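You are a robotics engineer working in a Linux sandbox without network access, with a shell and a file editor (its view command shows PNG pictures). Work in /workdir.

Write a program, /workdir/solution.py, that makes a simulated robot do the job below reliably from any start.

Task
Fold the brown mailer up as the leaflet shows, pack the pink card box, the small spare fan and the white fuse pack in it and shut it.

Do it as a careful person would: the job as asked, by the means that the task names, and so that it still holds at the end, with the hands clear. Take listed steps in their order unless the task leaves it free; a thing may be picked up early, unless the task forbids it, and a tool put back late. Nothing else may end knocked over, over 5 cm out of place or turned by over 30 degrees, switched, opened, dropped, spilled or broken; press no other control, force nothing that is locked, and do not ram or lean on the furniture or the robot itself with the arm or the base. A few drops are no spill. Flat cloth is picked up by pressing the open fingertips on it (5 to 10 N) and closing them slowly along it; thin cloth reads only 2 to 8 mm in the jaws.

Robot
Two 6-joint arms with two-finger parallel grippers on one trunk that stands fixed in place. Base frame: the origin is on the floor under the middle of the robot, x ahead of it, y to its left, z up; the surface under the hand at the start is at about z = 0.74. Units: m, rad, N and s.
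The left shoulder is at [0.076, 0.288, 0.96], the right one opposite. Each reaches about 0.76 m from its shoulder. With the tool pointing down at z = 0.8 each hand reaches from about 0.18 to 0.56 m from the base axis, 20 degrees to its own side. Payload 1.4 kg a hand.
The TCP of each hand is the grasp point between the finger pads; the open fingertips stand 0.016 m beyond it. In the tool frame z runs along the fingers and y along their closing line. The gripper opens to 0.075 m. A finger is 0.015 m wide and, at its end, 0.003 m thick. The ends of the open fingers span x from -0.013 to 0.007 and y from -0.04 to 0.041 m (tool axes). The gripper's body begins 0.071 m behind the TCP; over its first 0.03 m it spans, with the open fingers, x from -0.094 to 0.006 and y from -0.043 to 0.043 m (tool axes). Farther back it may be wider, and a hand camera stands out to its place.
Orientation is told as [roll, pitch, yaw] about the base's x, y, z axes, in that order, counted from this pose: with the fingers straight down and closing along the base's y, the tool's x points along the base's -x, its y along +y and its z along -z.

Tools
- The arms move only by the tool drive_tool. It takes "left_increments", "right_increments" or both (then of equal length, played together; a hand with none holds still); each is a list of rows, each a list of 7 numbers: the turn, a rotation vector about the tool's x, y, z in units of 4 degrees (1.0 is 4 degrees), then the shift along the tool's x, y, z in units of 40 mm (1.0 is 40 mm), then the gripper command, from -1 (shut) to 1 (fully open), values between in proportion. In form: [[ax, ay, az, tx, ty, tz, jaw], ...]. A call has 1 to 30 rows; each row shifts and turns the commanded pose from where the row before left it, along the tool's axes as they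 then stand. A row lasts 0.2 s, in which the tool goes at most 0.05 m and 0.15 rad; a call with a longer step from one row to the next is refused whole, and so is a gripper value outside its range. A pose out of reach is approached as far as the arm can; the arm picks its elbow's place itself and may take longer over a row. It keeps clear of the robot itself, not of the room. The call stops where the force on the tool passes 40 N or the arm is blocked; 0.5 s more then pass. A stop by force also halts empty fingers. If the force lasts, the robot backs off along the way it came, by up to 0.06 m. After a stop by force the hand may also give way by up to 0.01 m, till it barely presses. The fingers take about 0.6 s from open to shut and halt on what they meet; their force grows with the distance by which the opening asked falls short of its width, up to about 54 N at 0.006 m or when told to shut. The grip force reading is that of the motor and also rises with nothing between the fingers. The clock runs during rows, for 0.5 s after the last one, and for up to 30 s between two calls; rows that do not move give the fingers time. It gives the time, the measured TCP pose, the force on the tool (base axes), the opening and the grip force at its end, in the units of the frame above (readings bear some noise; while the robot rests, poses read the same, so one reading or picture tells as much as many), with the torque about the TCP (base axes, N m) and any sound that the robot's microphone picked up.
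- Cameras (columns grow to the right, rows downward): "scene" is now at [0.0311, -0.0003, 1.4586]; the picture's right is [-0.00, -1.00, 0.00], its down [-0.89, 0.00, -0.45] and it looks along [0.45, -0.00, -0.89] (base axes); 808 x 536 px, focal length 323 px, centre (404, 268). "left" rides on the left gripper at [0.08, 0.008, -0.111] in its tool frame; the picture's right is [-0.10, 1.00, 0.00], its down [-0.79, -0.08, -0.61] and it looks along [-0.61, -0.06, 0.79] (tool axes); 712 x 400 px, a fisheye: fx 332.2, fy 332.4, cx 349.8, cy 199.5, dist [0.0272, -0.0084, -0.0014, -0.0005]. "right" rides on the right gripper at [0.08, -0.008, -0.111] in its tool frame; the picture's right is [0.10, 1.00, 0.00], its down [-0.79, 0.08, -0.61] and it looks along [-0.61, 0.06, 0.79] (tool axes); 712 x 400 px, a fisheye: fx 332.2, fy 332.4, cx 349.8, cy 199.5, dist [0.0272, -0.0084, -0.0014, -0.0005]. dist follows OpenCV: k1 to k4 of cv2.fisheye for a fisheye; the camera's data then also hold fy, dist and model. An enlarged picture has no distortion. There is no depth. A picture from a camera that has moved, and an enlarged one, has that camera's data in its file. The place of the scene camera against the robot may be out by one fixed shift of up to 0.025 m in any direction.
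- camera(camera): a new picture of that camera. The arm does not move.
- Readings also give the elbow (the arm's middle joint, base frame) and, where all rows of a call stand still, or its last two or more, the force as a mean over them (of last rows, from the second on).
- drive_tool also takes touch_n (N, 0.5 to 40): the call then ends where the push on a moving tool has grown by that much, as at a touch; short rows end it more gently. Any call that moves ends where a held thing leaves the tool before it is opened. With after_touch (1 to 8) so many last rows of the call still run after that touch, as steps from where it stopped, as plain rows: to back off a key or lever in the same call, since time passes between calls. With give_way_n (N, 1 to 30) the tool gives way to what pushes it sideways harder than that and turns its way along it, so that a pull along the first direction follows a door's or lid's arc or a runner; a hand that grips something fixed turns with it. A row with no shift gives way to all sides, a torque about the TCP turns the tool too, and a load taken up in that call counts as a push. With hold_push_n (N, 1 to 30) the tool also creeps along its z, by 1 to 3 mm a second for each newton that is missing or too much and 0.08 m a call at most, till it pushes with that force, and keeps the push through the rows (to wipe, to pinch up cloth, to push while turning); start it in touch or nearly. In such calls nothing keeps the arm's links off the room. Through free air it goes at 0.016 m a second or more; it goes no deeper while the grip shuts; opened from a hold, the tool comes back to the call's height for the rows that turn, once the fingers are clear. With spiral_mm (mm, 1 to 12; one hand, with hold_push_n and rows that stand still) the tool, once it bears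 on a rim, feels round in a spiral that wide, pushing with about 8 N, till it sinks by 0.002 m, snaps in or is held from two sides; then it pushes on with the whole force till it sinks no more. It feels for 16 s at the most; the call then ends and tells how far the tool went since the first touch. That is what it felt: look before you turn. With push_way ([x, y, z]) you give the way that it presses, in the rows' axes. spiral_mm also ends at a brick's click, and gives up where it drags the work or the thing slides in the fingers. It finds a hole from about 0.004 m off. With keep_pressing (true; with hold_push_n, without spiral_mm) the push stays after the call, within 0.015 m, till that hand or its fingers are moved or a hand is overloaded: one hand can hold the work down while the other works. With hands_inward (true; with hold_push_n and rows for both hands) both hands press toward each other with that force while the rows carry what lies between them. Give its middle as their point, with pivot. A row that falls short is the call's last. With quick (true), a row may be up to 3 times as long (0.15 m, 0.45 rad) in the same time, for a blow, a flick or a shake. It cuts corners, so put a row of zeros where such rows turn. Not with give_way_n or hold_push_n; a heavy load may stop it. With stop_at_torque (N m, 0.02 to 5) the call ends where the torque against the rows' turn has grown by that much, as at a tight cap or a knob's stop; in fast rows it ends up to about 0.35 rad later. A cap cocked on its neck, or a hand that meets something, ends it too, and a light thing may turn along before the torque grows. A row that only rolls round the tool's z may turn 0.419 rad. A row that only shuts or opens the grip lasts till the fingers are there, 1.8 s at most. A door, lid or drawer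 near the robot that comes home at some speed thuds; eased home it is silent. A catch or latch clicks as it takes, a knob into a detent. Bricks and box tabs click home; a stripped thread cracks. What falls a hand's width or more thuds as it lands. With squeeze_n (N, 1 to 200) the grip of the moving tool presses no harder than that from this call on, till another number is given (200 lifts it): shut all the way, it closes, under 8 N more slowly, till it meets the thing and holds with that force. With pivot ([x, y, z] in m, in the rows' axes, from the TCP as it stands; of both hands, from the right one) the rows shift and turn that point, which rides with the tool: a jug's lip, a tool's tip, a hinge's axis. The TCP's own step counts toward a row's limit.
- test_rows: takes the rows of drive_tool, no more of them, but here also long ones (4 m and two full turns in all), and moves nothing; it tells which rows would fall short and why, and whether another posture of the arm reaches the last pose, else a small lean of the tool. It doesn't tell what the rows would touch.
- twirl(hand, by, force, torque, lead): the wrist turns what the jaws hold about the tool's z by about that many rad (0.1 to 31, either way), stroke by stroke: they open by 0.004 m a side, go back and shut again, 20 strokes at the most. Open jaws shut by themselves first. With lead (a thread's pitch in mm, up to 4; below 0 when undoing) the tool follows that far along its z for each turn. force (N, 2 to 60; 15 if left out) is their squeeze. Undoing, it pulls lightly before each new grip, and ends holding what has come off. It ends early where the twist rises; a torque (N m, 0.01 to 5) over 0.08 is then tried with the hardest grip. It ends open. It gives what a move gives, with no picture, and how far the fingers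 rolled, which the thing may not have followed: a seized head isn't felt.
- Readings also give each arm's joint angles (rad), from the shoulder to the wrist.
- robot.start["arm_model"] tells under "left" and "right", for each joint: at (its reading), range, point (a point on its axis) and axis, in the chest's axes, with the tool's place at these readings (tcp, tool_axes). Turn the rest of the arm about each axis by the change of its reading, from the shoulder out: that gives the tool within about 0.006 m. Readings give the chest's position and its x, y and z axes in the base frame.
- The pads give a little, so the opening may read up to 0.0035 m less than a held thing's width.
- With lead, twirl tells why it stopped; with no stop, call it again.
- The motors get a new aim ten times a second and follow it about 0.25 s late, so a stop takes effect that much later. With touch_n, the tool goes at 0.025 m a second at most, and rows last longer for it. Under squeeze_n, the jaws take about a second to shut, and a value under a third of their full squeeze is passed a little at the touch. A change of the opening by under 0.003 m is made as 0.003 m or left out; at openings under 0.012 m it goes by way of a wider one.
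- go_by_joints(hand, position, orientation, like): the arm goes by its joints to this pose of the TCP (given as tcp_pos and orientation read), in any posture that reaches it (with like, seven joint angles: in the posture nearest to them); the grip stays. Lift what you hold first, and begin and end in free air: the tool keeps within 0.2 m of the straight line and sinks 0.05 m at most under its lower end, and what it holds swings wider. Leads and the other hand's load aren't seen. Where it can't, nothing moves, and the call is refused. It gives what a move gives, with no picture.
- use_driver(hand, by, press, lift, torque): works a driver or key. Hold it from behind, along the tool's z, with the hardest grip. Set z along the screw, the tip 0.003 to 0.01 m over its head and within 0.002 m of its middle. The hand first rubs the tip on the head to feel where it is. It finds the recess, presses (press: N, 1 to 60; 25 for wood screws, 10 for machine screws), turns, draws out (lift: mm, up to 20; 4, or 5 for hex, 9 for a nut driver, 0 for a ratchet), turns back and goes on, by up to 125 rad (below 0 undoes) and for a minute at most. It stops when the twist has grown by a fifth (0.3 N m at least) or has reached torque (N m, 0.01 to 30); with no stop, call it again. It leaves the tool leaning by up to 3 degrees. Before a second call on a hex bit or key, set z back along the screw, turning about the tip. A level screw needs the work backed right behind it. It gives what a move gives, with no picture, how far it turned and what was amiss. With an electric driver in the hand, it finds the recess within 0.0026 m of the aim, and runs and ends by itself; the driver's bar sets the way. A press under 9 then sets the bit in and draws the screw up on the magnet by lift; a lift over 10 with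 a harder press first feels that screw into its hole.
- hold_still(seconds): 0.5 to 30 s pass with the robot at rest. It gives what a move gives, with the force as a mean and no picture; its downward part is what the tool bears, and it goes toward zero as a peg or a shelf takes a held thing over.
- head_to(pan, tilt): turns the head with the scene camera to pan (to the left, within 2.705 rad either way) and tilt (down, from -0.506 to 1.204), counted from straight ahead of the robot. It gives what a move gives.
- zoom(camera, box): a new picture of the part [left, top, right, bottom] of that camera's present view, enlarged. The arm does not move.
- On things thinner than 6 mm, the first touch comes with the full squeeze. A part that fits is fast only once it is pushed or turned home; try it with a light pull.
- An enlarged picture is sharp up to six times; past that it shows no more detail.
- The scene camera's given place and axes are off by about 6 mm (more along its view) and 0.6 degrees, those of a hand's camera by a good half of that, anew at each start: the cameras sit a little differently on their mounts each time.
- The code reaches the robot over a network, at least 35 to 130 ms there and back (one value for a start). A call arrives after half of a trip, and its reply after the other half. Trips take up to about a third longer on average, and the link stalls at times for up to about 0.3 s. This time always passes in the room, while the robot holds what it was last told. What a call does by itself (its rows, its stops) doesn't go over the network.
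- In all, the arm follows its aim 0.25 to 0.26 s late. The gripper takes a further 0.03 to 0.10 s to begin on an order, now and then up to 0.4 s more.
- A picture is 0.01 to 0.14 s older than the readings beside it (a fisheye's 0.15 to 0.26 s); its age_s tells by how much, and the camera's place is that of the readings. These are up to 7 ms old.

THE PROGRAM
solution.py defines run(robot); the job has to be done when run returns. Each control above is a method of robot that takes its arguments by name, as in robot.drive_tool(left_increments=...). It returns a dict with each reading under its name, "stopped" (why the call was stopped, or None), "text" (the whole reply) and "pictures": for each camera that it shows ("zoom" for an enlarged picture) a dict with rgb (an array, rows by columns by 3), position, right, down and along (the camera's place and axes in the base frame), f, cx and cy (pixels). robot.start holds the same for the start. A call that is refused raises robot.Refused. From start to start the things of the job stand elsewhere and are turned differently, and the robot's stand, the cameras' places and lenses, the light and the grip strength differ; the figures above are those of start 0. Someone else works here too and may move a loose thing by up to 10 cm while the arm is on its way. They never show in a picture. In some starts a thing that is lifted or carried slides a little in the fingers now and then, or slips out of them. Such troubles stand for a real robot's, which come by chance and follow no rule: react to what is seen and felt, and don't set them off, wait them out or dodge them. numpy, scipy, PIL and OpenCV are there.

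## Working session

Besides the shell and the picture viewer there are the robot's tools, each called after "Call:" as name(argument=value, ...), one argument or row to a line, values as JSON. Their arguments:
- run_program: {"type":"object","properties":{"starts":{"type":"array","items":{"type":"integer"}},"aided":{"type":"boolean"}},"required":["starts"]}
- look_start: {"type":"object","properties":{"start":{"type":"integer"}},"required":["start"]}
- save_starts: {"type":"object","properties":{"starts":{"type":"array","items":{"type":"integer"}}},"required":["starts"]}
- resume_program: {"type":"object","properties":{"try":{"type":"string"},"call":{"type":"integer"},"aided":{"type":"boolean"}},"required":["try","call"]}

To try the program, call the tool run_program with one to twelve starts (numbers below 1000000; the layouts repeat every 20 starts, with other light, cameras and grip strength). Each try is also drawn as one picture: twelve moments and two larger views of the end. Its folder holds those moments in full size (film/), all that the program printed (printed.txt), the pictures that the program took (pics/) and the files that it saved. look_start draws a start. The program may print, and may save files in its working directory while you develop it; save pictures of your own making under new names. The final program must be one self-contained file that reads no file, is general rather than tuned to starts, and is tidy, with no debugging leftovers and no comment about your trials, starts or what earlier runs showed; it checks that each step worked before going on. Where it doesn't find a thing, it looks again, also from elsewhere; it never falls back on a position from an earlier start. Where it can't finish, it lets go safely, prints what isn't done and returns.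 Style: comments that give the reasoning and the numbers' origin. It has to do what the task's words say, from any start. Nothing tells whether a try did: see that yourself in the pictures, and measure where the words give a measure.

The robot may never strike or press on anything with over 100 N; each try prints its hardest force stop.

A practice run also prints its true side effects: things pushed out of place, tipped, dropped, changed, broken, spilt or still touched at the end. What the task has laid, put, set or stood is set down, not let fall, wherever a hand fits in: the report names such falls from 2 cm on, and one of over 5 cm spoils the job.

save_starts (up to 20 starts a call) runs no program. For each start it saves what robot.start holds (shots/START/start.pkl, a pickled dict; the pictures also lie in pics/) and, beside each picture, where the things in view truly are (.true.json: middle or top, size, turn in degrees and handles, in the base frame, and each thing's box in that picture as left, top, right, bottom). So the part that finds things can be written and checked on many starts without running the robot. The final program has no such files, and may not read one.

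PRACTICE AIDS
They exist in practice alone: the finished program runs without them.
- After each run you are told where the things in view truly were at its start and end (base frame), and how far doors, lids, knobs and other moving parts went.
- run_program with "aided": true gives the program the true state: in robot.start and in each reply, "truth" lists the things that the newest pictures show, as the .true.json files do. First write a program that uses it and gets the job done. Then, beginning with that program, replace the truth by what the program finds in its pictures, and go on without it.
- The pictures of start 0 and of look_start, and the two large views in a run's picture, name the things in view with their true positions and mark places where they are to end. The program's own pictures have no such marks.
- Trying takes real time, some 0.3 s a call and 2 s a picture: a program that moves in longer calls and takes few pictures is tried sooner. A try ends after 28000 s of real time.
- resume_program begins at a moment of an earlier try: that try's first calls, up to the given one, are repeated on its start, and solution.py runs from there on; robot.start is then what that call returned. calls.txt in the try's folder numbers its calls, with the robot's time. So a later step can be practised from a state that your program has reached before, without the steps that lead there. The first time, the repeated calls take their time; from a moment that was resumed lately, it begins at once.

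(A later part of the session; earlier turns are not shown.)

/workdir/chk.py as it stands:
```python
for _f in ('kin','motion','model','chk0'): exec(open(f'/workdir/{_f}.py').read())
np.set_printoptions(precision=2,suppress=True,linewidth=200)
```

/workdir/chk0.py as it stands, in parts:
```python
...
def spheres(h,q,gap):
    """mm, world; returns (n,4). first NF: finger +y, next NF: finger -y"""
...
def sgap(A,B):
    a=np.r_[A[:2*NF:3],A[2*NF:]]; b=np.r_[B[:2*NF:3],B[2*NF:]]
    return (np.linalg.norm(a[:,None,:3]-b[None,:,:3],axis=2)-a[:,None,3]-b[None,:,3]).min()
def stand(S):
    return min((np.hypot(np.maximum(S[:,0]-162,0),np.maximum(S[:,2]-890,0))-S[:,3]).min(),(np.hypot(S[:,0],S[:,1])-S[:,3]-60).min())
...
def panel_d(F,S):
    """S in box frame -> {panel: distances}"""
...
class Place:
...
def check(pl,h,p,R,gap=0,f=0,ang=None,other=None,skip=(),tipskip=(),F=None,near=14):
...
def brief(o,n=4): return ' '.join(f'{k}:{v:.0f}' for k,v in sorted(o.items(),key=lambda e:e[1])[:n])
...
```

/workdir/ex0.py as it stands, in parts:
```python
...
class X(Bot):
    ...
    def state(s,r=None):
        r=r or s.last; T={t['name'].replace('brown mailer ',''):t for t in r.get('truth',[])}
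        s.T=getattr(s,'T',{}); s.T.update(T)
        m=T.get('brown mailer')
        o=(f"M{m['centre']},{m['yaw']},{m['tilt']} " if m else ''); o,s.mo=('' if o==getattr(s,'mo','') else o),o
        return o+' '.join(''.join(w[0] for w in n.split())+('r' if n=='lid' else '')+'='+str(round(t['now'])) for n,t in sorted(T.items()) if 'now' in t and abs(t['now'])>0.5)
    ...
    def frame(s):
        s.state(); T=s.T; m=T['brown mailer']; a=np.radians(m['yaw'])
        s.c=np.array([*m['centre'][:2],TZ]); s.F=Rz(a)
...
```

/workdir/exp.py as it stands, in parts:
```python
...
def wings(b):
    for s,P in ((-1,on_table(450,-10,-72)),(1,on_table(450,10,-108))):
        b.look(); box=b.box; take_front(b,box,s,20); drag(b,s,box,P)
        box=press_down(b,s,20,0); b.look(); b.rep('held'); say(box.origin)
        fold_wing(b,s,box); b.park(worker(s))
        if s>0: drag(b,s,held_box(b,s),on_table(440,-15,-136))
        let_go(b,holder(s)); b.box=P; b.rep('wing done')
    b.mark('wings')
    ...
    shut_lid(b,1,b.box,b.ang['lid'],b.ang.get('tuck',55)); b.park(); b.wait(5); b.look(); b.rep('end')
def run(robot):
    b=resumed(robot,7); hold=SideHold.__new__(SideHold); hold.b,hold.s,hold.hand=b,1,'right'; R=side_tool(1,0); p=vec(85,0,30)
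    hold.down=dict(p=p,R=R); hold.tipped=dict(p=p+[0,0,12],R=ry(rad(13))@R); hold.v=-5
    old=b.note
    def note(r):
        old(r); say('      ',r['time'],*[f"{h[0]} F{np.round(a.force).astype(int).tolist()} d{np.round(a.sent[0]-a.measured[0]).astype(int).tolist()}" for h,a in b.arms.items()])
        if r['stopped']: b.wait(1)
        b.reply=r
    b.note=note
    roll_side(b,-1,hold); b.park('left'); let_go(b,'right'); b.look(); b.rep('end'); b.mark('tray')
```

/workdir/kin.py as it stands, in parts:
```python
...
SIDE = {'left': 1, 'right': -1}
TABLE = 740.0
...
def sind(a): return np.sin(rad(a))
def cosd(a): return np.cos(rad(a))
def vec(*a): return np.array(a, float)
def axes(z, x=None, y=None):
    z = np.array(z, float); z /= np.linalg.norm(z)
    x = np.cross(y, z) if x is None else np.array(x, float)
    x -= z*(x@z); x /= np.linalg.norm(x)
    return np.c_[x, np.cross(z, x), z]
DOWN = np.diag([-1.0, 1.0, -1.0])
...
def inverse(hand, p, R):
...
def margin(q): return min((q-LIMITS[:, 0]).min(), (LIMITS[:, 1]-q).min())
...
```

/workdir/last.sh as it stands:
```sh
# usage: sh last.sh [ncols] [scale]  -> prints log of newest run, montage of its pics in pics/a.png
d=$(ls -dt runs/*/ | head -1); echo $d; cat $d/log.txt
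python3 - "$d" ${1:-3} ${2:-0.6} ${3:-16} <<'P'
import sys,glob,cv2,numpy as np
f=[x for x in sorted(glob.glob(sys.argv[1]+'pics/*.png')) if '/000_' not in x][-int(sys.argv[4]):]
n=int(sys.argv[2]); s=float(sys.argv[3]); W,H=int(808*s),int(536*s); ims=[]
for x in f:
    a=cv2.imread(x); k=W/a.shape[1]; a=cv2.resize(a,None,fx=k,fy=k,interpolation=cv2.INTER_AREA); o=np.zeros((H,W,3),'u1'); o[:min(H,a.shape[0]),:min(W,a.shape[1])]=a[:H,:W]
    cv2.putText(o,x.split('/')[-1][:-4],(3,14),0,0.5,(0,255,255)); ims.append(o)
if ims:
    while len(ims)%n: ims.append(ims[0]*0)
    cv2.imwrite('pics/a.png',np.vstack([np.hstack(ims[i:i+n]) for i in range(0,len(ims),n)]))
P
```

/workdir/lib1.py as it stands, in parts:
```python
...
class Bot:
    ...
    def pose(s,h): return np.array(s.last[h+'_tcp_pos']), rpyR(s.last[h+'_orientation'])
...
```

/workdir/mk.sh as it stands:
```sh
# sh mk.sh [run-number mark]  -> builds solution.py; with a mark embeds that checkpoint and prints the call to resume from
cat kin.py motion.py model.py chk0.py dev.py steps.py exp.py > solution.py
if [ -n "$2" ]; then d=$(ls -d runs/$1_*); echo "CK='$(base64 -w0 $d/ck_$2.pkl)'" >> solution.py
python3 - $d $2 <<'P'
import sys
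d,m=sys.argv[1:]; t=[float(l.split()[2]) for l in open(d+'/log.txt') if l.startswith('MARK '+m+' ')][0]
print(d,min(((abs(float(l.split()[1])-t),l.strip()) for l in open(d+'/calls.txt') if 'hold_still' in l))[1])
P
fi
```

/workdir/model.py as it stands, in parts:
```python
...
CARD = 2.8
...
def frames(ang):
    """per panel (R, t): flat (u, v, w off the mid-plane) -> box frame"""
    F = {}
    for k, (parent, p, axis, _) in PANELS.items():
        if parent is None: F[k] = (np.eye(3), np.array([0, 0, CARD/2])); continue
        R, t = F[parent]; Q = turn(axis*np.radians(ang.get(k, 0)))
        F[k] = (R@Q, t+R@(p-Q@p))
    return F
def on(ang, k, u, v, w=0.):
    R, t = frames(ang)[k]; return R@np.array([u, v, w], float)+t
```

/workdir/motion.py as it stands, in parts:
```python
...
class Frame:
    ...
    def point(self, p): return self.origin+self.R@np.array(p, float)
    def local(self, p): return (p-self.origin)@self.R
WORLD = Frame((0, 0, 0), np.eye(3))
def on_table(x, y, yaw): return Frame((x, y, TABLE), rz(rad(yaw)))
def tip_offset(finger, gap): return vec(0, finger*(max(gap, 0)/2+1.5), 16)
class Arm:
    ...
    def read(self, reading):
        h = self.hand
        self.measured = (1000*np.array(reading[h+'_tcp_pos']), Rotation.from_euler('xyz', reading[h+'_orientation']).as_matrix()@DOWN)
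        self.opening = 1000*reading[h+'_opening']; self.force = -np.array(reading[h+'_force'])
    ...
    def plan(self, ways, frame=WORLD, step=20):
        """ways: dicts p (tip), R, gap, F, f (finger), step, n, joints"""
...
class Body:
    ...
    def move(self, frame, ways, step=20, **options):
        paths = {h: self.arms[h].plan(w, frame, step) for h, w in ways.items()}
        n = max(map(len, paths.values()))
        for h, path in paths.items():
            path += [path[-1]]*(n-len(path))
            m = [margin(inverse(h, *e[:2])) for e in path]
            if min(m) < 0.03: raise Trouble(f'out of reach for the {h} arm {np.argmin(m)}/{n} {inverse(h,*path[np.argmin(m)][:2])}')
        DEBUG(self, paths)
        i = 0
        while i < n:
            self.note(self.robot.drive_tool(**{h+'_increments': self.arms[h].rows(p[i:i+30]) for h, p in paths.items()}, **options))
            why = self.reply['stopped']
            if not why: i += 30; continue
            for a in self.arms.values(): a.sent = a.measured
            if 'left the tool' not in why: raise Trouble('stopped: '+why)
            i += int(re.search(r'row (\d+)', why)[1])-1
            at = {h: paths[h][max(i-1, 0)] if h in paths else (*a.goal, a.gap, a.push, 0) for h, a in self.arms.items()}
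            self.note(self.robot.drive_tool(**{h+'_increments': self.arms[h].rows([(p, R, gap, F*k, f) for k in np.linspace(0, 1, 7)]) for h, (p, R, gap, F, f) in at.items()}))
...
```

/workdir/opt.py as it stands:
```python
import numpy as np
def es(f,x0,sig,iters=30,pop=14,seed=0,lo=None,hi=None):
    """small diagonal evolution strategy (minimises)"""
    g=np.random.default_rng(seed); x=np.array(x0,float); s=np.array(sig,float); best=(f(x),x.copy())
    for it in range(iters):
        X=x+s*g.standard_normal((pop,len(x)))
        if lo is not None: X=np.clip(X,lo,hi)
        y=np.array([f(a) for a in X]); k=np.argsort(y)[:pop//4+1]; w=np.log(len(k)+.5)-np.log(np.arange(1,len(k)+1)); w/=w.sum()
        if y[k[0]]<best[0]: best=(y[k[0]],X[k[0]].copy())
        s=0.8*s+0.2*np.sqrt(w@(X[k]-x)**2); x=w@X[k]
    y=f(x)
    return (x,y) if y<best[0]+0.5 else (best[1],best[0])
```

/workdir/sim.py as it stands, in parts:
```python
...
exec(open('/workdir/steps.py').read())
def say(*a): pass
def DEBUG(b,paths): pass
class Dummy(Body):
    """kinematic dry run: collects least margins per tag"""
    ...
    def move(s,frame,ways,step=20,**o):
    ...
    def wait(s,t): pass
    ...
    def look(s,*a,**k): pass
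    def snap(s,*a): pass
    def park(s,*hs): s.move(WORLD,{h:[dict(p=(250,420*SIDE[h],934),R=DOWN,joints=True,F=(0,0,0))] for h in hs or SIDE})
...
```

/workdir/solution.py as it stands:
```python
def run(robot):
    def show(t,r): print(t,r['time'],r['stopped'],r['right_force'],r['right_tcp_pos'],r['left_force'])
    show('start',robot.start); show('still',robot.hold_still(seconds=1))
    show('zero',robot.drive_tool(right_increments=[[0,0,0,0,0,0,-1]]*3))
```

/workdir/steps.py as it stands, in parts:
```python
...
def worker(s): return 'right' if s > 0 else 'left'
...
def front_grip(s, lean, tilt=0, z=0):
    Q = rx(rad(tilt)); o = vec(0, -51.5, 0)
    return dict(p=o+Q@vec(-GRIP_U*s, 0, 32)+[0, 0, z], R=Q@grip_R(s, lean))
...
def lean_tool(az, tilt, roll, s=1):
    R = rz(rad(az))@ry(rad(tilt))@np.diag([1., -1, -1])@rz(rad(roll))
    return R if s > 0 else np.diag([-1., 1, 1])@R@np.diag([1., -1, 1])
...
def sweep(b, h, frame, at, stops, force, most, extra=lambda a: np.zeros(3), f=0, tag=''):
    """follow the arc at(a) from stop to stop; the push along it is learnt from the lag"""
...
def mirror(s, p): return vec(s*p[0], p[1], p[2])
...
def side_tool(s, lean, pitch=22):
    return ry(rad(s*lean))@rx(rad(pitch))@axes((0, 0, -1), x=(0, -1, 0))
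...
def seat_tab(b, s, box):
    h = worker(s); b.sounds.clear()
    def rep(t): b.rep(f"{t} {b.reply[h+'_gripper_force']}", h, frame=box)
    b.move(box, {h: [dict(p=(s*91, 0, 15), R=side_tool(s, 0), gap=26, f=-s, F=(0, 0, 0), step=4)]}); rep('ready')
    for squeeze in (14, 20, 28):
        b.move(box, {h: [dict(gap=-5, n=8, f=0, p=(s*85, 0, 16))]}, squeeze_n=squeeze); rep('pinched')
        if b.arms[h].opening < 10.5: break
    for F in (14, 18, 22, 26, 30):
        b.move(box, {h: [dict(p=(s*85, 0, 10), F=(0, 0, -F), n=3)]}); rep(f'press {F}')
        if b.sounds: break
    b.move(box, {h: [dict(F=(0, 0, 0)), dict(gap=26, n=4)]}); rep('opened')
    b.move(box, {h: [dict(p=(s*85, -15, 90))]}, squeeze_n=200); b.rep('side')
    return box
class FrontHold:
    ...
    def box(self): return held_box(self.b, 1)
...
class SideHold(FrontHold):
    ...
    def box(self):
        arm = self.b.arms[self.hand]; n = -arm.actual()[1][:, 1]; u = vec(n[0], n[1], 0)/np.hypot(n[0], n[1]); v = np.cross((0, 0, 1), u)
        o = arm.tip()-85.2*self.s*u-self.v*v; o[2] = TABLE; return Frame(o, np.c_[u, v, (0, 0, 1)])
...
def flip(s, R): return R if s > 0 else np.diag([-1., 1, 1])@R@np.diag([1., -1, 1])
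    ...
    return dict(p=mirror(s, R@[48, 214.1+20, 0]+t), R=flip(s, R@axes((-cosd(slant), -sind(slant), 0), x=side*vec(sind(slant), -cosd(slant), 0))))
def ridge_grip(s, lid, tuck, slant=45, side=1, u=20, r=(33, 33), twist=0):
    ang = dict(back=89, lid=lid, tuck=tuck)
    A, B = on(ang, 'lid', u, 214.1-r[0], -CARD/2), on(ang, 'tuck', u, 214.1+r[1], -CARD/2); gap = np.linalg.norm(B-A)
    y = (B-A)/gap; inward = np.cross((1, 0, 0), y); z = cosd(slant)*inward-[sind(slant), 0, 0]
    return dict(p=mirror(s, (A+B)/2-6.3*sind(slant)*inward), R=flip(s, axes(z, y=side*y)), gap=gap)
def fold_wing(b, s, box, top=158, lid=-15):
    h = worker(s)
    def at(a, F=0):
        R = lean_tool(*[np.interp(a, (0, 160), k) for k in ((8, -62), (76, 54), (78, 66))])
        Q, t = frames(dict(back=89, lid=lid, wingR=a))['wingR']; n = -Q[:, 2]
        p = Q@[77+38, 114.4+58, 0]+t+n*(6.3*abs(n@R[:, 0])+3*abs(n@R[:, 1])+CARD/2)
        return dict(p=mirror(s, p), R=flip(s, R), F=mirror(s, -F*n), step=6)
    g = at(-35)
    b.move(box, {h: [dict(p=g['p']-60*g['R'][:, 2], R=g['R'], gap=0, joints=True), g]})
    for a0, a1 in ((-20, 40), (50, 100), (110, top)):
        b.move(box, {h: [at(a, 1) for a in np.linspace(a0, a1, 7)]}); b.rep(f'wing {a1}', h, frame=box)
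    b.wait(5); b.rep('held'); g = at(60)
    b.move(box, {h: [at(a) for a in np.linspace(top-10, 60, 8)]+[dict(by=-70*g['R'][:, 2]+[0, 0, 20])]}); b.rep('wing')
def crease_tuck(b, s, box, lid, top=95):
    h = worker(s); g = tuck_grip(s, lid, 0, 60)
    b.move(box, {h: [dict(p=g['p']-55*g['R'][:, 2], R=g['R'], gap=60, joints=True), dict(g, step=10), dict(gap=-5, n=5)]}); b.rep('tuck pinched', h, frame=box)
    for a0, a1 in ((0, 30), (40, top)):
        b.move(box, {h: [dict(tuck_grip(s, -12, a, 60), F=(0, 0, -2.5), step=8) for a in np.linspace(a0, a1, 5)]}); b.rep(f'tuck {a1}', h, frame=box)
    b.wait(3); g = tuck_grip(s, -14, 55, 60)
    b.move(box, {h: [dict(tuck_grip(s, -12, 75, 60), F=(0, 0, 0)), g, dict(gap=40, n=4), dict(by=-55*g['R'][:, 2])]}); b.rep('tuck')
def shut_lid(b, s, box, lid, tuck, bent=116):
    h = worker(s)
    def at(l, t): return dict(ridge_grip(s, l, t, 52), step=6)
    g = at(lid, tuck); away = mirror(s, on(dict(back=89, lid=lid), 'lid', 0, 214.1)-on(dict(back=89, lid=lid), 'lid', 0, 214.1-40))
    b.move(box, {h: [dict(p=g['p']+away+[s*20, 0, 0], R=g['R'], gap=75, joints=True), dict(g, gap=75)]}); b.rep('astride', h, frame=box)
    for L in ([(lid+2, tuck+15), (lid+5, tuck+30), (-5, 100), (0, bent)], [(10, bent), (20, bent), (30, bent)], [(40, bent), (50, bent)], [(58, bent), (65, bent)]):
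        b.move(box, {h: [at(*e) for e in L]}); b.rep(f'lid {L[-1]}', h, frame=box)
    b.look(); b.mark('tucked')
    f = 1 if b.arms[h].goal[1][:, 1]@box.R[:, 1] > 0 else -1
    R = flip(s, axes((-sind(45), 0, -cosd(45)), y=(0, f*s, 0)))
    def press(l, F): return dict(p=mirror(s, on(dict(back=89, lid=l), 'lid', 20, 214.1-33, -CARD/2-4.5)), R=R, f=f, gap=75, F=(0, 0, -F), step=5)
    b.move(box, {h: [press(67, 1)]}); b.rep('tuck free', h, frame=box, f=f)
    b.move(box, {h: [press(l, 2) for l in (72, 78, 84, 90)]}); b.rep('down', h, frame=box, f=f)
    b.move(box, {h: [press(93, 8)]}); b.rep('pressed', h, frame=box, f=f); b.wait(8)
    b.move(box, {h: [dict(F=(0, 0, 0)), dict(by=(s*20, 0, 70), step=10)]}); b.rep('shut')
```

```bash
cd /workdir
python3 - <<'P'
s=open('motion.py').read()
s=s.replace("for a in self.arms.values(): a.sent = a.measured","for h in paths: self.arms[h].sent = self.arms[h].measured")
s=s.replace("at = {h: paths[h][max(i-1, 0)] if h in paths else (*a.goal, a.gap, a.push, 0) for h, a in self.arms.items()}","at = {h: p[max(i-1, 0)] for h, p in paths.items()}")
open('motion.py','w').write(s)
s=open('steps.py').read()
s=s.replace("dict(p=(s*91, 0, 15), R=side_tool(s, 0), gap=26, f=-s, F=(0, 0, 0), step=4)]}); rep('ready')","dict(p=(s*91, 0, 12), R=side_tool(s, 0), gap=26, f=-s, F=(0, 0, -2.5), step=4)]}); rep('ready')")
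s=s.replace("dict(gap=-5, n=8, f=0, p=(s*85, 0, 16))]}, squeeze_n=squeeze)","dict(gap=-5, n=8, f=0, p=(s*85, 0, 14), F=(0, 0, 0))]}, squeeze_n=squeeze)")
open('steps.py','w').write(s)
P
cp exp_close.py exp.py; sh mk.sh 049 tray
```

```text
runs/049_start7 128 388.6 s hold_still
```

Call:
resume_program(
  try="049_start7",
  call=128,
  aided=true,
)

```text
start 7: the program ran to its end; ended at 559 s after 55 calls; force stops 0; side effects: none; picture: runs/051_start7/film.png
truly, at the start (base frame, m): brown mailer middle [0.471, -0.017, 0.741], turned -84.0 degrees; pink card box middle [0.396, -0.326, 0.748], turned 34.0 degrees; brown mailer inside top [0.475, -0.017, 0.743], turned -84.0 degrees; small spare fan middle [0.555, 0.193, 0.748], turned 56.0 degrees; white fuse pack middle [0.508, -0.331, 0.748], turned 91.0 degrees; brown mailer right front ear middle [0.401, -0.132, 0.741], turned to -0.0 degrees (shut 90.0, open 0.0); brown mailer right inner wall middle [0.49, -0.205, 0.741], turned to -0.0 degrees (shut 90.0, open 0.0); brown mailer right wall top middle [0.487, -0.171, 0.741], turned to -0.0 degrees (shut 90.0, open 0.0); brown mailer right outer wall middle [0.483, -0.136, 0.741], turned to -0.0 degrees (shut 90.0, open 0.0); brown mailer front wall middle [0.389, -0.026, 0.741], turned to 0.0 degrees (shut 90.0, open 0.0); brown mailer right back ear middle [0.563, -0.116, 0.741], turned to 0.0 degrees (shut 90.0, open 0.0); brown mailer left inner wall middle [0.451, 0.171, 0.741], turned to -0.0 degrees (shut 90.0, open 0.0); brown mailer left front ear middle [0.379, 0.082, 0.741], turned to -0.0 degrees (shut 90.0, open 0.0); brown mailer back wall middle [0.554, -0.008, 0.741], turned to -0.0 degrees (shut 90.0,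 open 0.0); brown mailer left wall top middle [0.455, 0.137, 0.741], turned to -0.0 degrees (shut 90.0, open 0.0); brown mailer right lid wing middle [0.645, -0.1, 0.741], turned to 0.0 degrees (shut 90.0, open 0.0)
truly, at the end (base frame, m): brown mailer middle [0.42, 0.473, 0.077], turned -69.0 degrees; pink card box middle [0.396, -0.326, 0.748], turned 34.0 degrees; brown mailer inside top [0.417, 0.472, 0.08], turned -69.0 degrees; small spare fan middle [0.601, 0.183, 0.748], turned 56.0 degrees; white fuse pack middle [0.508, -0.331, 0.748], turned 91.0 degrees
truly, parts that move: brown mailer right front ear turns from 90 (shut) to 0 (open) degrees: -0 at the start, -0 to 89.8 on the way, 89.5 at the end; brown mailer right inner wall turns from 90 (shut) to 0 (open) degrees: -0 at the start, -0 to 99.1 on the way, 98.5 at the end; brown mailer right wall top turns from 90 (shut) to 0 (open) degrees: -0 at the start, -0 to 81.7 on the way, 80.7 at the end; brown mailer right outer wall turns from 90 (shut) to 0 (open) degrees: -0 at the start, -0 to 90.3 on the way, 89.6 at the end; brown mailer front wall turns from 90 (shut) to 0 (open) degrees: 0 at the start, 0 to 91.2 on the way, 90.6 at the end; brown mailer right back ear turns from 90 (shut) to 0 (open) degrees: 0 at the start, 0 to 89.8 on the way, 89.5 at the end; brown mailer left inner wall turns from 90 (shut) to 0 (open) degrees: -0 at the start, -0 to 109.9 on the way, 98.4 at the end; brown mailer left front ear turns from 90 (shut) to 0 (open) degrees: -0 at the start, -0 to 90.1 on the way, 89.5 at the end
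```

```bash
cd /workdir && sh last.sh 3 0.7 9 | tail -52
```

```text
runs/051_start7/
held M=(449,-11,1,-72.0,0) fearR=90 innerR=98 topR=81 outerR=90 front=90 bearR=89 innerL=99 fearL=90 back=89 topL=80 outerL=90 bearL=89 wingL=-1 lid=-22
[447.66 -11.83 740.  ]
wing 40 l[-114,54,122] g0 F[1,-5,2] M=(449,-11,2,-72.0,1) front=91 bearR=90 bearL=90 wingL=14
wing 100 l[-89,47,127] g0 F[4,-2,2] wingL=45 lid=-1
wing 158 l[-75,72,119] g0 F[10,0,-2] M=(454,-13,1,-75.0,0) front=90 wingL=85 lid=-11
held 
wing M=(450,-12,1,-73.0,0) front=91 back=91 wingL=48 lid=-10
wing done M=(450,-11,0,-72.0,0) front=90 lid=-11 tuck=-1
held M=(447,8,1,-109.0,0) topL=81
[446.71  12.39 740.  ]
wing 40 r[113,52,121] g0 F[-1,-3,2] M=(447,8,2,-109.0,1) front=91 wingR=12
wing 100 r[88,48,127] g0 F[-4,-2,2] M=(447,8,2,-108.0,1) wingR=45 lid=0
wing 158 r[75,75,121] g0 F[-9,-1,-2] M=(453,10,1,-105.0,1) front=90 wingR=87 lid=-10
held M=(453,11,1,-105.0,1)
wing M=(446,10,1,-110.0,0) front=91 wingR=49 lid=-9
wing done M=(437,-13,0,-136.0,0)
MARK wings 492.3
tuck pinched r[49,73,179] g2 F[0,-2,-3] M=(437,-14,1,-136.0,0) lid=-12 tuck=1
tuck 30 r[50,60,181] g2 F[6,-1,-5] M=(437,-15,2,-135.0,2) lid=-4 tuck=20
tuck 95 r[49,55,164] g2 F[-1,1,-5] M=(437,-12,6,-136.0,6) back=90 tuck=93
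tuck M=(441,-12,0,-135.0,0) lid=-12 tuck=52
creased 
MARK creased 513.9
astride r[19,67,158] g75 F[-3,2,-2] M=(426,1,0,-129.0,0) back=91 lid=-16 tuck=44
lid (0, 116) r[17,43,146] g37 F[2,-3,1] M=(424,3,5,-129.0,5) lid=-5
lid (30, 116) r[19,4,129] g37 F[4,-2,0] M=(418,9,26,-130.0,30) lid=-7
lid (50, 116) r[18,-15,112] g37 F[-1,-1,-4] M=(408,17,40,-130.0,51) innerL=98 lid=-8
lid (65, 116) r[6,-24,114] g37 F[-2,0,-8] M=(399,27,47,-129.0,67)
MARK tucked 531.3
tuck free r[22,-7,100] g75 F[-3,1,0] M=(124,83,-339,-50.0,65)
   NOTE heard: thud, thud, thud
down r[32,-17,57] g75 F[0,-1,-2] M=(420,473,-664,-69.0,120)
pressed r[67,-22,21] g75 F[0,0,-1] 
shut 
end 
```

```bash
cd /workdir && cat > plan0.py <<'E'
PARK = {h: dict(p=(250, 420*s, 934), R=DOWN, frame=WORLD) for h, s in SIDE.items()}
def room(b, h, pose, other):
    """least clearance (mm) of one arm from the other, the robot's stand, the table and the mailer"""
    q = inverse(h, *pose[:2]); m = margin(q)
    if m < 0.05: return 1000*(m-0.05)
    S = spheres(h, q, max(pose[2], 0)); c = min(sgap(S, other), stand(S), (S[:, 2]-S[:, 3]).min()-TABLE-10)
    B = np.c_[b.box.local(S[:, :3]), S[:, 3]]
    return min(c, min(d.min() for d in panel_d(frames(b.ang), B).values()))
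def travel(b, h, frame, goal):
    arm = b.arms[h]; o = b.arms['left' if h == 'right' else 'right']; other = spheres(o.hand, inverse(o.hand, *o.goal), max(o.gap, 0))
    goal = dict(goal, F=(0, 0, 0), joints=True); f = goal.get('f', 0); goal.setdefault('gap', arm.gap)
    p0, R0 = arm.goal; here = p0+R0@tip_offset(f, arm.gap); there, R1 = frame.point(goal['p']), frame.R@goal['R']
    def via(p, R): return dict(goal, p=p, R=R, frame=WORLD)
    routes = [[goal]]
    for d in (vec(0, 0, 60), vec(-30, 70*SIDE[h], 40), vec(0, 0, 120), vec(-60, 140*SIDE[h], 80)):
        routes += [[via(there+d, R1), goal], [via(here+d, R0), goal], [via(here+d, R0), via(there+d, R1), goal]]
    routes += [[dict(goal, **PARK[h]), goal]]
    enough = min(25, room(b, h, (p0, R0, arm.gap), other)-2, room(b, h, arm.plan([goal], frame)[-1], other)-2); best = (-1e9, None)
    for route in routes:
        if any(margin(inverse(h, *arm.plan([dict(w, joints=False, n=1)], frame)[-1][:2])) < 0.05 for w in route[:-1]): continue
        c = min(room(b, h, e, other) for e in arm.plan(route, frame))
        if c > best[0]: best = (c, route)
        if c >= enough: break
    if best[0] < 12: say('   CLOSE', h, round(best[0]), round(enough), len(best[1]))
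    b.move(frame, {h: best[1]})
E
sed -i 's/chk0.py dev.py/chk0.py plan0.py dev.py/' mk.sh; sed -i "s/'chk0'/'chk0','plan0'/" chk.py
python3 - <<'P'
s=open('steps.py').read()
a=s.index('def fold_wing'); e=s.index('def crease_tuck')
s=s[:a]+'''def fold_wing(b, s, box, lid, top=156):
    h = worker(s)
    def at(a):
        R = lean_tool(*[np.interp(a, (0, 160), k) for k in ((18, -62), (76, 54), (78, 66))])
        Q, t = frames(dict(back=89, lid=np.interp(a, (0, 15, 70, 130), (lid, -3, -3, -20)), wingR=a))['wingR']; n = -Q[:, 2]
        p = Q@[77+42, 114.4+50, 0]+t+n*(6.3*abs(n@R[:, 0])+3*abs(n@R[:, 1])+CARD/2)
        return dict(p=mirror(s, p), R=flip(s, R), step=6)
    g = at(-30); travel(b, h, box, dict(p=g['p']-60*g['R'][:, 2], R=g['R'], gap=0)); b.move(box, {h: [g, at(0)]})
    sweep(b, h, box, at, (0, 30, 60, 90, 120, 140, top), 1.5, 4, tag='wing')
    b.wait(5); b.rep('held'); g = at(60)
    b.move(box, {h: [dict(at(a), F=(0, 0, 0)) for a in np.linspace(top-10, 60, 8)]+[dict(by=-70*g['R'][:, 2]+[0, 0, 20])]}); b.rep('wing')
'''+s[e:]
s=s.replace("b.move(box, {h: [dict(p=g['p']-55*g['R'][:, 2], R=g['R'], gap=60, joints=True), dict(g, step=10), dict(gap=-5, n=5)]}); b.rep('tuck pinched'","travel(b, h, box, dict(p=g['p']-55*g['R'][:, 2], R=g['R'], gap=60)); b.move(box, {h: [dict(g, step=10), dict(gap=-5, n=5)]}); b.rep('tuck pinched'")
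s=s.replace("b.move(box, {h: [dict(p=g['p']+away+[s*20, 0, 0], R=g['R'], gap=75, joints=True), dict(g, gap=75)]}); b.rep('astride'","travel(b, h, box, dict(p=g['p']-50*ridge_grip(s, lid, tuck, 0)['R'][:, 2], R=g['R'], gap=75)); b.move(box, {h: [dict(g, gap=75)]}); b.rep('astride'")
s=s.replace("; away = mirror(s, on(dict(back=89, lid=lid), 'lid', 0, 214.1)-on(dict(back=89, lid=lid), 'lid', 0, 214.1-40))","")
open('steps.py','w').write(s)
s=open('exp.py').read()
s=s.replace("fold_wing(b,s,box)","fold_wing(b,s,box,b.ang['lid'])")
open('exp.py','w').write(s)
s=open('sim.py').read()
s=s.replace("def say(*a): pass","def say(*a): print(*a)")
open('sim.py','w').write(s)
P
cat > d1.py <<'E'
from sim import *
exec(open('exp.py').read())
TRAY=dict(back=89,front=89,outerR=90,topR=90,innerR=90,outerL=90,topL=90,innerL=90,fearR=90,bearR=90,fearL=90,bearL=90)
def resumed(r,s):
    global b
    b=Dummy(3); b.box=P=on_table(449,-31,-80); b.ang=dict(TRAY,lid=-20); return b
def mark(s,n):
    s.box=on_table(440,-15,-136); s.rep(n); s.ang.update(wingL=90,wingR=90,lid=-14)
    if n=='creased': s.ang['tuck']=52
Dummy.mark=mark
run(None); print([(t,k,round(v)) for t,c in b.res for k,v in c.items() if v<15])
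E
time python3 d1.py; sh mk.sh 049 tray
```

```text
[450. -10. 740.]
runs/049_start7 128 388.6 s hold_stillTraceback (most recent call last):
  File "/workdir/d1.py", line 11, in <module>
    run(None); print([(t,k,round(v)) for t,c in b.res for k,v in c.items() if v<15])
    ~~~^^^^^^
  File "<string>", line 34, in run
  File "<string>", line 26, in wings
  File "<string>", line 156, in fold_wing
  File "<string>", line 24, in travel
NameError: name 'say' is not defined

real	0m0.879s
user	0m0.798s
sys	0m0.145s
```

```bash
cd /workdir && echo "def say(*a): print(*a)" >> chk.py && sed -i "s/box=press_down(b,s,20,0); b.look()/b.box=box=press_down(b,s,20,0); b.look()/" exp.py && time python3 d1.py; sh mk.sh 049 tray
```

```text
[450. -10. 740.]
   CLOSE left -99 -101 1
[450.  10. 740.]
   CLOSE right -99 -101 1
[('wing 30 f1.5 lag0', 'jl', -3), ('wing 30 f1.5 lag0', 'jr', -3), ('wing done', 'jl', 7), ('astride', 'jr', 9)]
runs/049_start7 128 388.6 s hold_still
real	0m2.483s
user	0m2.337s
sys	0m0.326s
```

```bash
cd /workdir && cat > s2.py <<'E'
from sim import *
from opt import es
TRAY=dict(back=89,front=89,outerR=90,topR=90,innerR=90,outerL=90,topL=90,innerL=90,fearR=90,bearR=90,fearL=90,bearL=90)
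def wing_at(k,a,lag=0):
    R=lean_tool(*[np.interp(a,(0,160),e) for e in zip(k[:3],k[3:6])]); ang=dict(TRAY,lid=np.interp(a,(0,15,70,130),(-22,-3,-3,-20)),wingR=a)
    Q,t=frames(ang)['wingR']; n=-Q[:,2]
    return Q@[77+42,114.4+50,0]+t+n*(6.3*abs(n@R[:,0])+3*abs(n@R[:,1])+CARD/2),R,ang,n
def ev(k,pl,H):
    w={}
    for a,back in ((-25,55),(-25,0),(0,0),(40,0),(80,0),(120,0),(158,0),(60,70)):
        p,R,ang,n=wing_at(k,a); ang['wingR']=max(a,0) if not back else (0 if a<0 else 90)
        o,S=check(pl,'right',p-back*R[:,2],R,0,0,ang,other=H,tipskip=('wingR',),near=20)
        if 'wingR' in o: o['wingR']=o['wingR']*2+8
        o['joint']*=1.3
        for kk,v in o.items(): w[kk]=min(w.get(kk,1e9),v)
    return w
for P in [(450,10,-108),(445,15,-116),(445,0,-124)]:
    pl=Place(*P); g=front_grip(1,20); q=pl.q('left',g['p'],g['R']); H=spheres('left',q,3)
    def f(k): v=np.array(list(ev(k,pl,H).values())); return np.exp(-v/6).sum()
    k,y=es(f,[10,76,80,-62,54,66],[10,10,20,10,10,20],iters=16,pop=12)
    print(P,'holder',round(np.degrees(margin(q))),np.round(k),brief(ev(k,pl,H),5))
E
time python3 s2.py
```

```text
(450, 10, -108) holder 40 [-10.  74.  92. -48.  50.  -5.] lid:16 wingR:21 tuck:30 joint:31 hands:40
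(445, 15, -116) holder 30 [ -3.  74.  81. -39.  44. -12.] lid:16 wingR:20 joint:29 tuck:31 hands:42
(445, 0, -124) holder 22 [ 28.  68. 147. -50.  48. -20.] lid:16 wingR:24 joint:26 tuck:34 hands:42
real	0m14.770s
user	0m13.484s
sys	0m1.472s
```

```bash
cd /workdir && sed -i 's/((18, -62), (76, 54), (78, 66))/((-6, -46), (74, 50), (88, -5))/' steps.py && python3 d1.py; sh mk.sh 049 tray
```

```text
[450. -10. 740.]
[450.  10. 740.]
[('wing done', 'jl', 7), ('astride', 'jr', 9)]
runs/049_start7 128 388.6 s hold_still
```

Call:
resume_program(
  try="049_start7",
  call=128,
  aided=true,
)

```text
start 7: the program ran to its end; ended at 574 s after 65 calls; force stops 0; side effects: none; picture: runs/052_start7/film.png
truly, at the start (base frame, m): brown mailer middle [0.471, -0.017, 0.741], turned -84.0 degrees; pink card box middle [0.396, -0.326, 0.748], turned 34.0 degrees; brown mailer inside top [0.475, -0.017, 0.743], turned -84.0 degrees; small spare fan middle [0.555, 0.193, 0.748], turned 56.0 degrees; white fuse pack middle [0.508, -0.331, 0.748], turned 91.0 degrees; brown mailer right front ear middle [0.401, -0.132, 0.741], turned to -0.0 degrees (shut 90.0, open 0.0); brown mailer right inner wall middle [0.49, -0.205, 0.741], turned to -0.0 degrees (shut 90.0, open 0.0); brown mailer right wall top middle [0.487, -0.171, 0.741], turned to -0.0 degrees (shut 90.0, open 0.0); brown mailer right outer wall middle [0.483, -0.136, 0.741], turned to -0.0 degrees (shut 90.0, open 0.0); brown mailer front wall middle [0.389, -0.026, 0.741], turned to 0.0 degrees (shut 90.0, open 0.0); brown mailer right back ear middle [0.563, -0.116, 0.741], turned to 0.0 degrees (shut 90.0, open 0.0); brown mailer left inner wall middle [0.451, 0.171, 0.741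], turned to -0.0 degrees (shut 90.0, open 0.0); brown mailer left front ear middle [0.379, 0.082, 0.741], turned to -0.0 degrees (shut 90.0, open 0.0); brown mailer back wall middle [0.554, -0.008, 0.741], turned to -0.0 degrees (shut 90.0, open 0.0); brown mailer left wall top middle [0.455, 0.137, 0.741], turned to -0.0 degrees (shut 90.0, open 0.0); brown mailer right lid wing middle [0.645, -0.1, 0.741], turned to 0.0 degrees (shut 90.0, open 0.0)
truly, at the end (base frame, m): brown mailer middle [0.443, -0.009, 0.741], turned -135.0 degrees; pink card box middle [0.396, -0.326, 0.748], turned 34.0 degrees; small spare fan middle [0.601, 0.183, 0.748], turned 56.0 degrees; white fuse pack middle [0.508, -0.331, 0.748], turned 91.0 degrees; brown mailer right wall top middle [0.382, -0.069, 0.805], turned to 81.0 degrees (shut 90.0, open 0.0); brown mailer right back ear middle [0.402, -0.089, 0.771], turned to 89.5 degrees (shut 90.0, open 0.0); brown mailer right lid wing middle [0.386, -0.06, 0.815], turned to 90.9 degrees (shut 90.0, open 0.0); brown mailer right outer wall middle [0.38, -0.072, 0.773], turned to 89.6 degrees (shut 90.0, open 0.0); brown mailer tuck flap middle [0.401, 0.032, 0.858], turned to 44.4 degrees (shut 90.0, open 0.0); brown mailer right inner wall middle [0.385, -0.066, 0.775], turned to 98.3 degrees (shut 90.0, open 0.0)
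truly, parts that move: brown mailer right front ear turns from 90 (shut) to 0 (open) degrees: -0 at the start, -0 to 89.5 on the way, 89.5 at the end; brown mailer right inner wall turns from 90 (shut) to 0 (open) degrees: -0 at the start, -0 to 98.3 on the way, 98.3 at the end; brown mailer right wall top turns from 90 (shut) to 0 (open) degrees: -0 at the start, -0 to 81 on the way, 81 at the end; brown mailer right outer wall turns from 90 (shut) to 0 (open) degrees: -0 at the start, -0 to 89.6 on the way, 89.6 at the end; brown mailer front wall turns from 90 (shut) to 0 (open) degrees: 0 at the start, 0 to 91.2 on the way, 90.9 at the end; brown mailer right back ear turns from 90 (shut) to 0 (open) degrees: 0 at the start, 0 to 89.5 on the way, 89.5 at the end; brown mailer left inner wall turns from 90 (shut) to 0 (open) degrees: -0 at the start, -0 to 99.1 on the way, 98.7 at the end; brown mailer left front ear turns from 90 (shut) to 0 (open) degrees: -0 at the start, -0 to 89.5 on the way, 89.5 at the end
```

```bash
cd /workdir && sh last.sh 3 0.7 9 | tail -52
```

```text
runs/052_start7/
held M=(449,-11,1,-72.0,0) fearR=89 innerR=98 topR=81 outerR=90 front=90 bearR=90 innerL=99 fearL=90 back=89 topL=80 outerL=90 bearL=89 wingL=-1 lid=-22
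[447.04 -11.86 740.  ]
wing 30 f1.5 lag3 M=(448,-11,2,-72.0,1) front=91 back=91 wingL=18 lid=-18
wing 60 f1.9 lag0 wingL=54
wing 90 f1.9 lag-2 M=(448,-11,1,-72.0,1) wingL=88 lid=-11
wing 120 f1.6 lag-2 M=(448,-11,1,-72.0,0) front=90 wingL=121 lid=-19
wing 140 f1.2 lag2 M=(448,-11,0,-72.0,0) wingL=137 lid=-21
wing 156 f1.7 lag-0 back=89 wingL=151 lid=-23
held bearR=89
wing M=(448,-11,1,-72.0,0) wingL=88 lid=-18
wing done M=(448,-11,0,-72.0,0)
held M=(447,12,1,-108.0,0) fearR=90
[446.65  13.55 740.  ]
wing 30 f1.5 lag2 M=(447,12,2,-108.0,1) front=91 bearR=90 back=91 wingR=15
wing 60 f1.7 lag2 wingR=46
wing 90 f2.1 lag-4 M=(447,12,1,-108.0,1) wingR=90 lid=-12
wing 120 f1.6 lag-5 M=(447,12,1,-108.0,0) front=90 wingR=126 lid=-19
wing 140 f0.9 lag-1 wingR=142 lid=-21
wing 156 f0.6 lag-0 M=(447,12,0,-108.0,0) back=89 wingR=155
held M=(447,12,1,-108.0,0) bearR=89
wing wingR=91 lid=-17
wing done M=(439,-12,0,-136.0,0) front=91 bearR=90 topL=81
MARK wings 501.9
tuck pinched r[48,88,176] g2 F[0,-1,-4] M=(439,-12,1,-136.0,0)
tuck 30 r[49,60,182] g2 F[3,0,-4] M=(441,-15,1,-134.0,0) back=90 lid=-3 tuck=18
tuck 95 r[49,54,165] g2 F[-1,0,-5] M=(441,-12,5,-136.0,5) tuck=92
tuck M=(444,-11,0,-135.0,0) front=90 lid=-11 tuck=51
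creased 
MARK creased 525.0
astride r[20,64,155] g75 F[2,-2,2] 
lid (0, 116) r[17,44,147] g37 F[2,-2,2] M=(443,-11,5,-135.0,5) back=91 lid=8
lid (30, 116) r[12,7,139] g37 F[1,-2,-2] M=(439,-5,23,-135.0,26) lid=10
lid (50, 116) r[9,-2,128] g37 F[-3,-2,-7] M=(439,-5,22,-135.0,25) lid=37
lid (65, 116) r[9,-11,114] g37 F[0,-1,-6] M=(439,-5,21,-135.0,24) wingL=89 lid=71
MARK tucked 546.7
tuck free r[18,-4,97] g75 F[-3,1,1] M=(443,-9,0,-135.0,0) wingL=88 lid=63 tuck=52
down r[17,-13,73] g75 F[1,0,-5] wingL=89 lid=86 tuck=51
pressed r[17,-14,71] g75 F[0,-1,-11] tuck=43
shut front=91 wingL=88 lid=53 tuck=44
end 
```

```bash
cd /workdir && sh last.sh 2 0.85 4 > /dev/null; cat runs/052_start7/printed.txt | tail -3
```

```text
(no output)
```

View /workdir/pics/a.png

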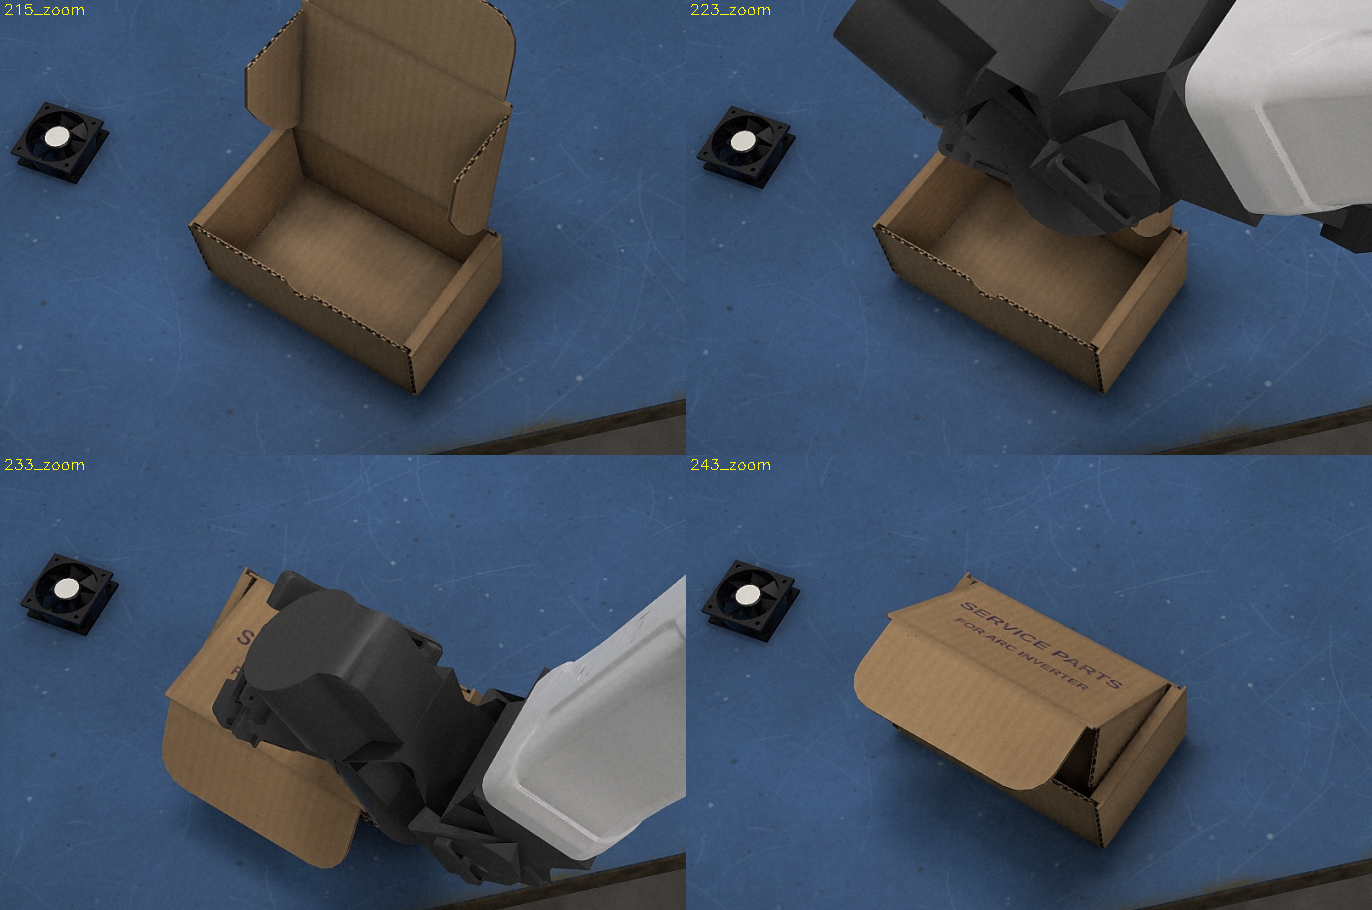

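```bash
cd /workdir && python3 - <<'P'
s=open('steps.py').read()
a=s.index('def ridge_grip'); e=s.index('def fold_wing')
s=s[:a]+'''def ridge_grip(s, lid, tuck, slant=52, like=None):
    """the front fingertip on the tuck, the other on the lid"""
    def tips(lid, tuck):
        ang = dict(back=89, lid=lid, tuck=tuck); return on(ang, 'lid', 20, 214.1-35, -CARD/2), on(ang, 'tuck', 20, 214.1+36, -CARD/2)
    A, B = tips(*(like or (lid, tuck))); gap = np.linalg.norm(B-A)
    y = (B-A)/gap; inward = np.cross((1, 0, 0), y); z = cosd(slant)*inward-[sind(slant), 0, 0]
    return dict(p=mirror(s, tips(lid, tuck)[1]+1.5*y-6.3*sind(slant)*inward), R=flip(s, axes(z, y=y)), gap=75 if like else gap-1, f=s, step=6)
'''+s[e:]
a=s.index('def shut_lid')
s=s[:a]+'''def shut_lid(b, s, box, lid, tuck):
    h = worker(s)
    def bend(t): return ridge_grip(s, np.interp(t, (tuck, 100), (lid, 4)), t, like=(4, 112))
    g = bend(tuck-25); travel(b, h, box, dict(g, p=g['p']+[0, 15, 35])); b.move(box, {h: [g, bend(tuck)]}); b.snap(h); b.rep('on tuck', h, frame=box, f=s)
    sweep(b, h, box, bend, (tuck, 75, 95, 112), 1, 4, extra=lambda t: vec(0, 0, -0.5), f=s, tag='bend'); b.snap(h); b.rep('bent', h, frame=box, f=s)
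    def at(l, t): return dict(ridge_grip(s, l, t), F=(0, 2*sind(l)*cosd(l), -2.5))
    for L in ([(4, 112)]*3, [(12, 112), (20, 112), (30, 112)], [(40, 116), (48, 120)], [(57, 120), (65, 120)]):
        b.move(box, {h: [at(*e) for e in L]}); b.snap(h); b.rep(f'lid {L[-1]}', h, frame=box, f=s)
    b.mark('tucked')
    R = flip(s, axes((-sind(45), 0, -cosd(45)), y=(0, -1, 0)))
    def press(l, F): return dict(p=mirror(s, on(dict(back=89, lid=l), 'lid', 20, 214.1-33, -CARD/2-4.5)), R=R, f=-s, gap=75, F=(0, 0, -F), step=5)
    b.move(box, {h: [press(67, 1)]}); b.snap(h); b.rep('tuck free', h, frame=box, f=-s)
    b.move(box, {h: [press(l, 2) for l in (72, 78, 84, 90)]}); b.rep('down', h, frame=box, f=-s)
    b.move(box, {h: [press(93, 8)]}); b.rep('pressed', h, frame=box, f=-s); b.wait(8)
    b.move(box, {h: [dict(F=(0, 0, 0)), dict(by=(s*20, 0, 70), step=10)]}); b.rep('shut')
'''
open('steps.py','w').write(s)
s=open('exp.py').read()
s=s[:s.index('def run')]+'''def run(robot):
    b=resumed(robot,7); b.look(); shut_lid(b,1,b.box,b.ang['lid'],b.ang.get('tuck',55)); b.park(); b.wait(5); b.look(); b.rep('end')
'''
open('exp.py','w').write(s)
P
cat > d1.py <<'E'
from sim import *
exec(open('exp.py').read())
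TRAY=dict(back=89,front=89,outerR=90,topR=90,innerR=90,outerL=90,topL=90,innerL=90,fearR=90,bearR=90,fearL=90,bearL=90)
def resumed(r,s):
    global b
    b=Dummy(3); b.box=P=on_table(444,-11,-135); b.ang=dict(TRAY,wingL=90,wingR=90,lid=-11,tuck=52); return b
run(None); print([(t,k,round(v)) for t,c in b.res for k,v in c.items() if v<15])
g=ridge_grip(1,65,120); print(g, g['p']-g['R']@tip_offset(1,g['gap'])+g['R']@tip_offset(-1,g['gap']))
E
python3 d1.py; sh mk.sh 052 creased
```

```text
[]
{'p': array([ 20.  , -39.99,  75.17]), 'R': array([[ 0.62,  0.  , -0.79],
       [ 0.46, -0.82,  0.36],
       [-0.64, -0.58, -0.5 ]]), 'gap': np.float64(36.93475781222738), 'f': 1, 'step': 6} [20.   -7.4  98.25]
runs/052_start7 176 525.0 s hold_still
```

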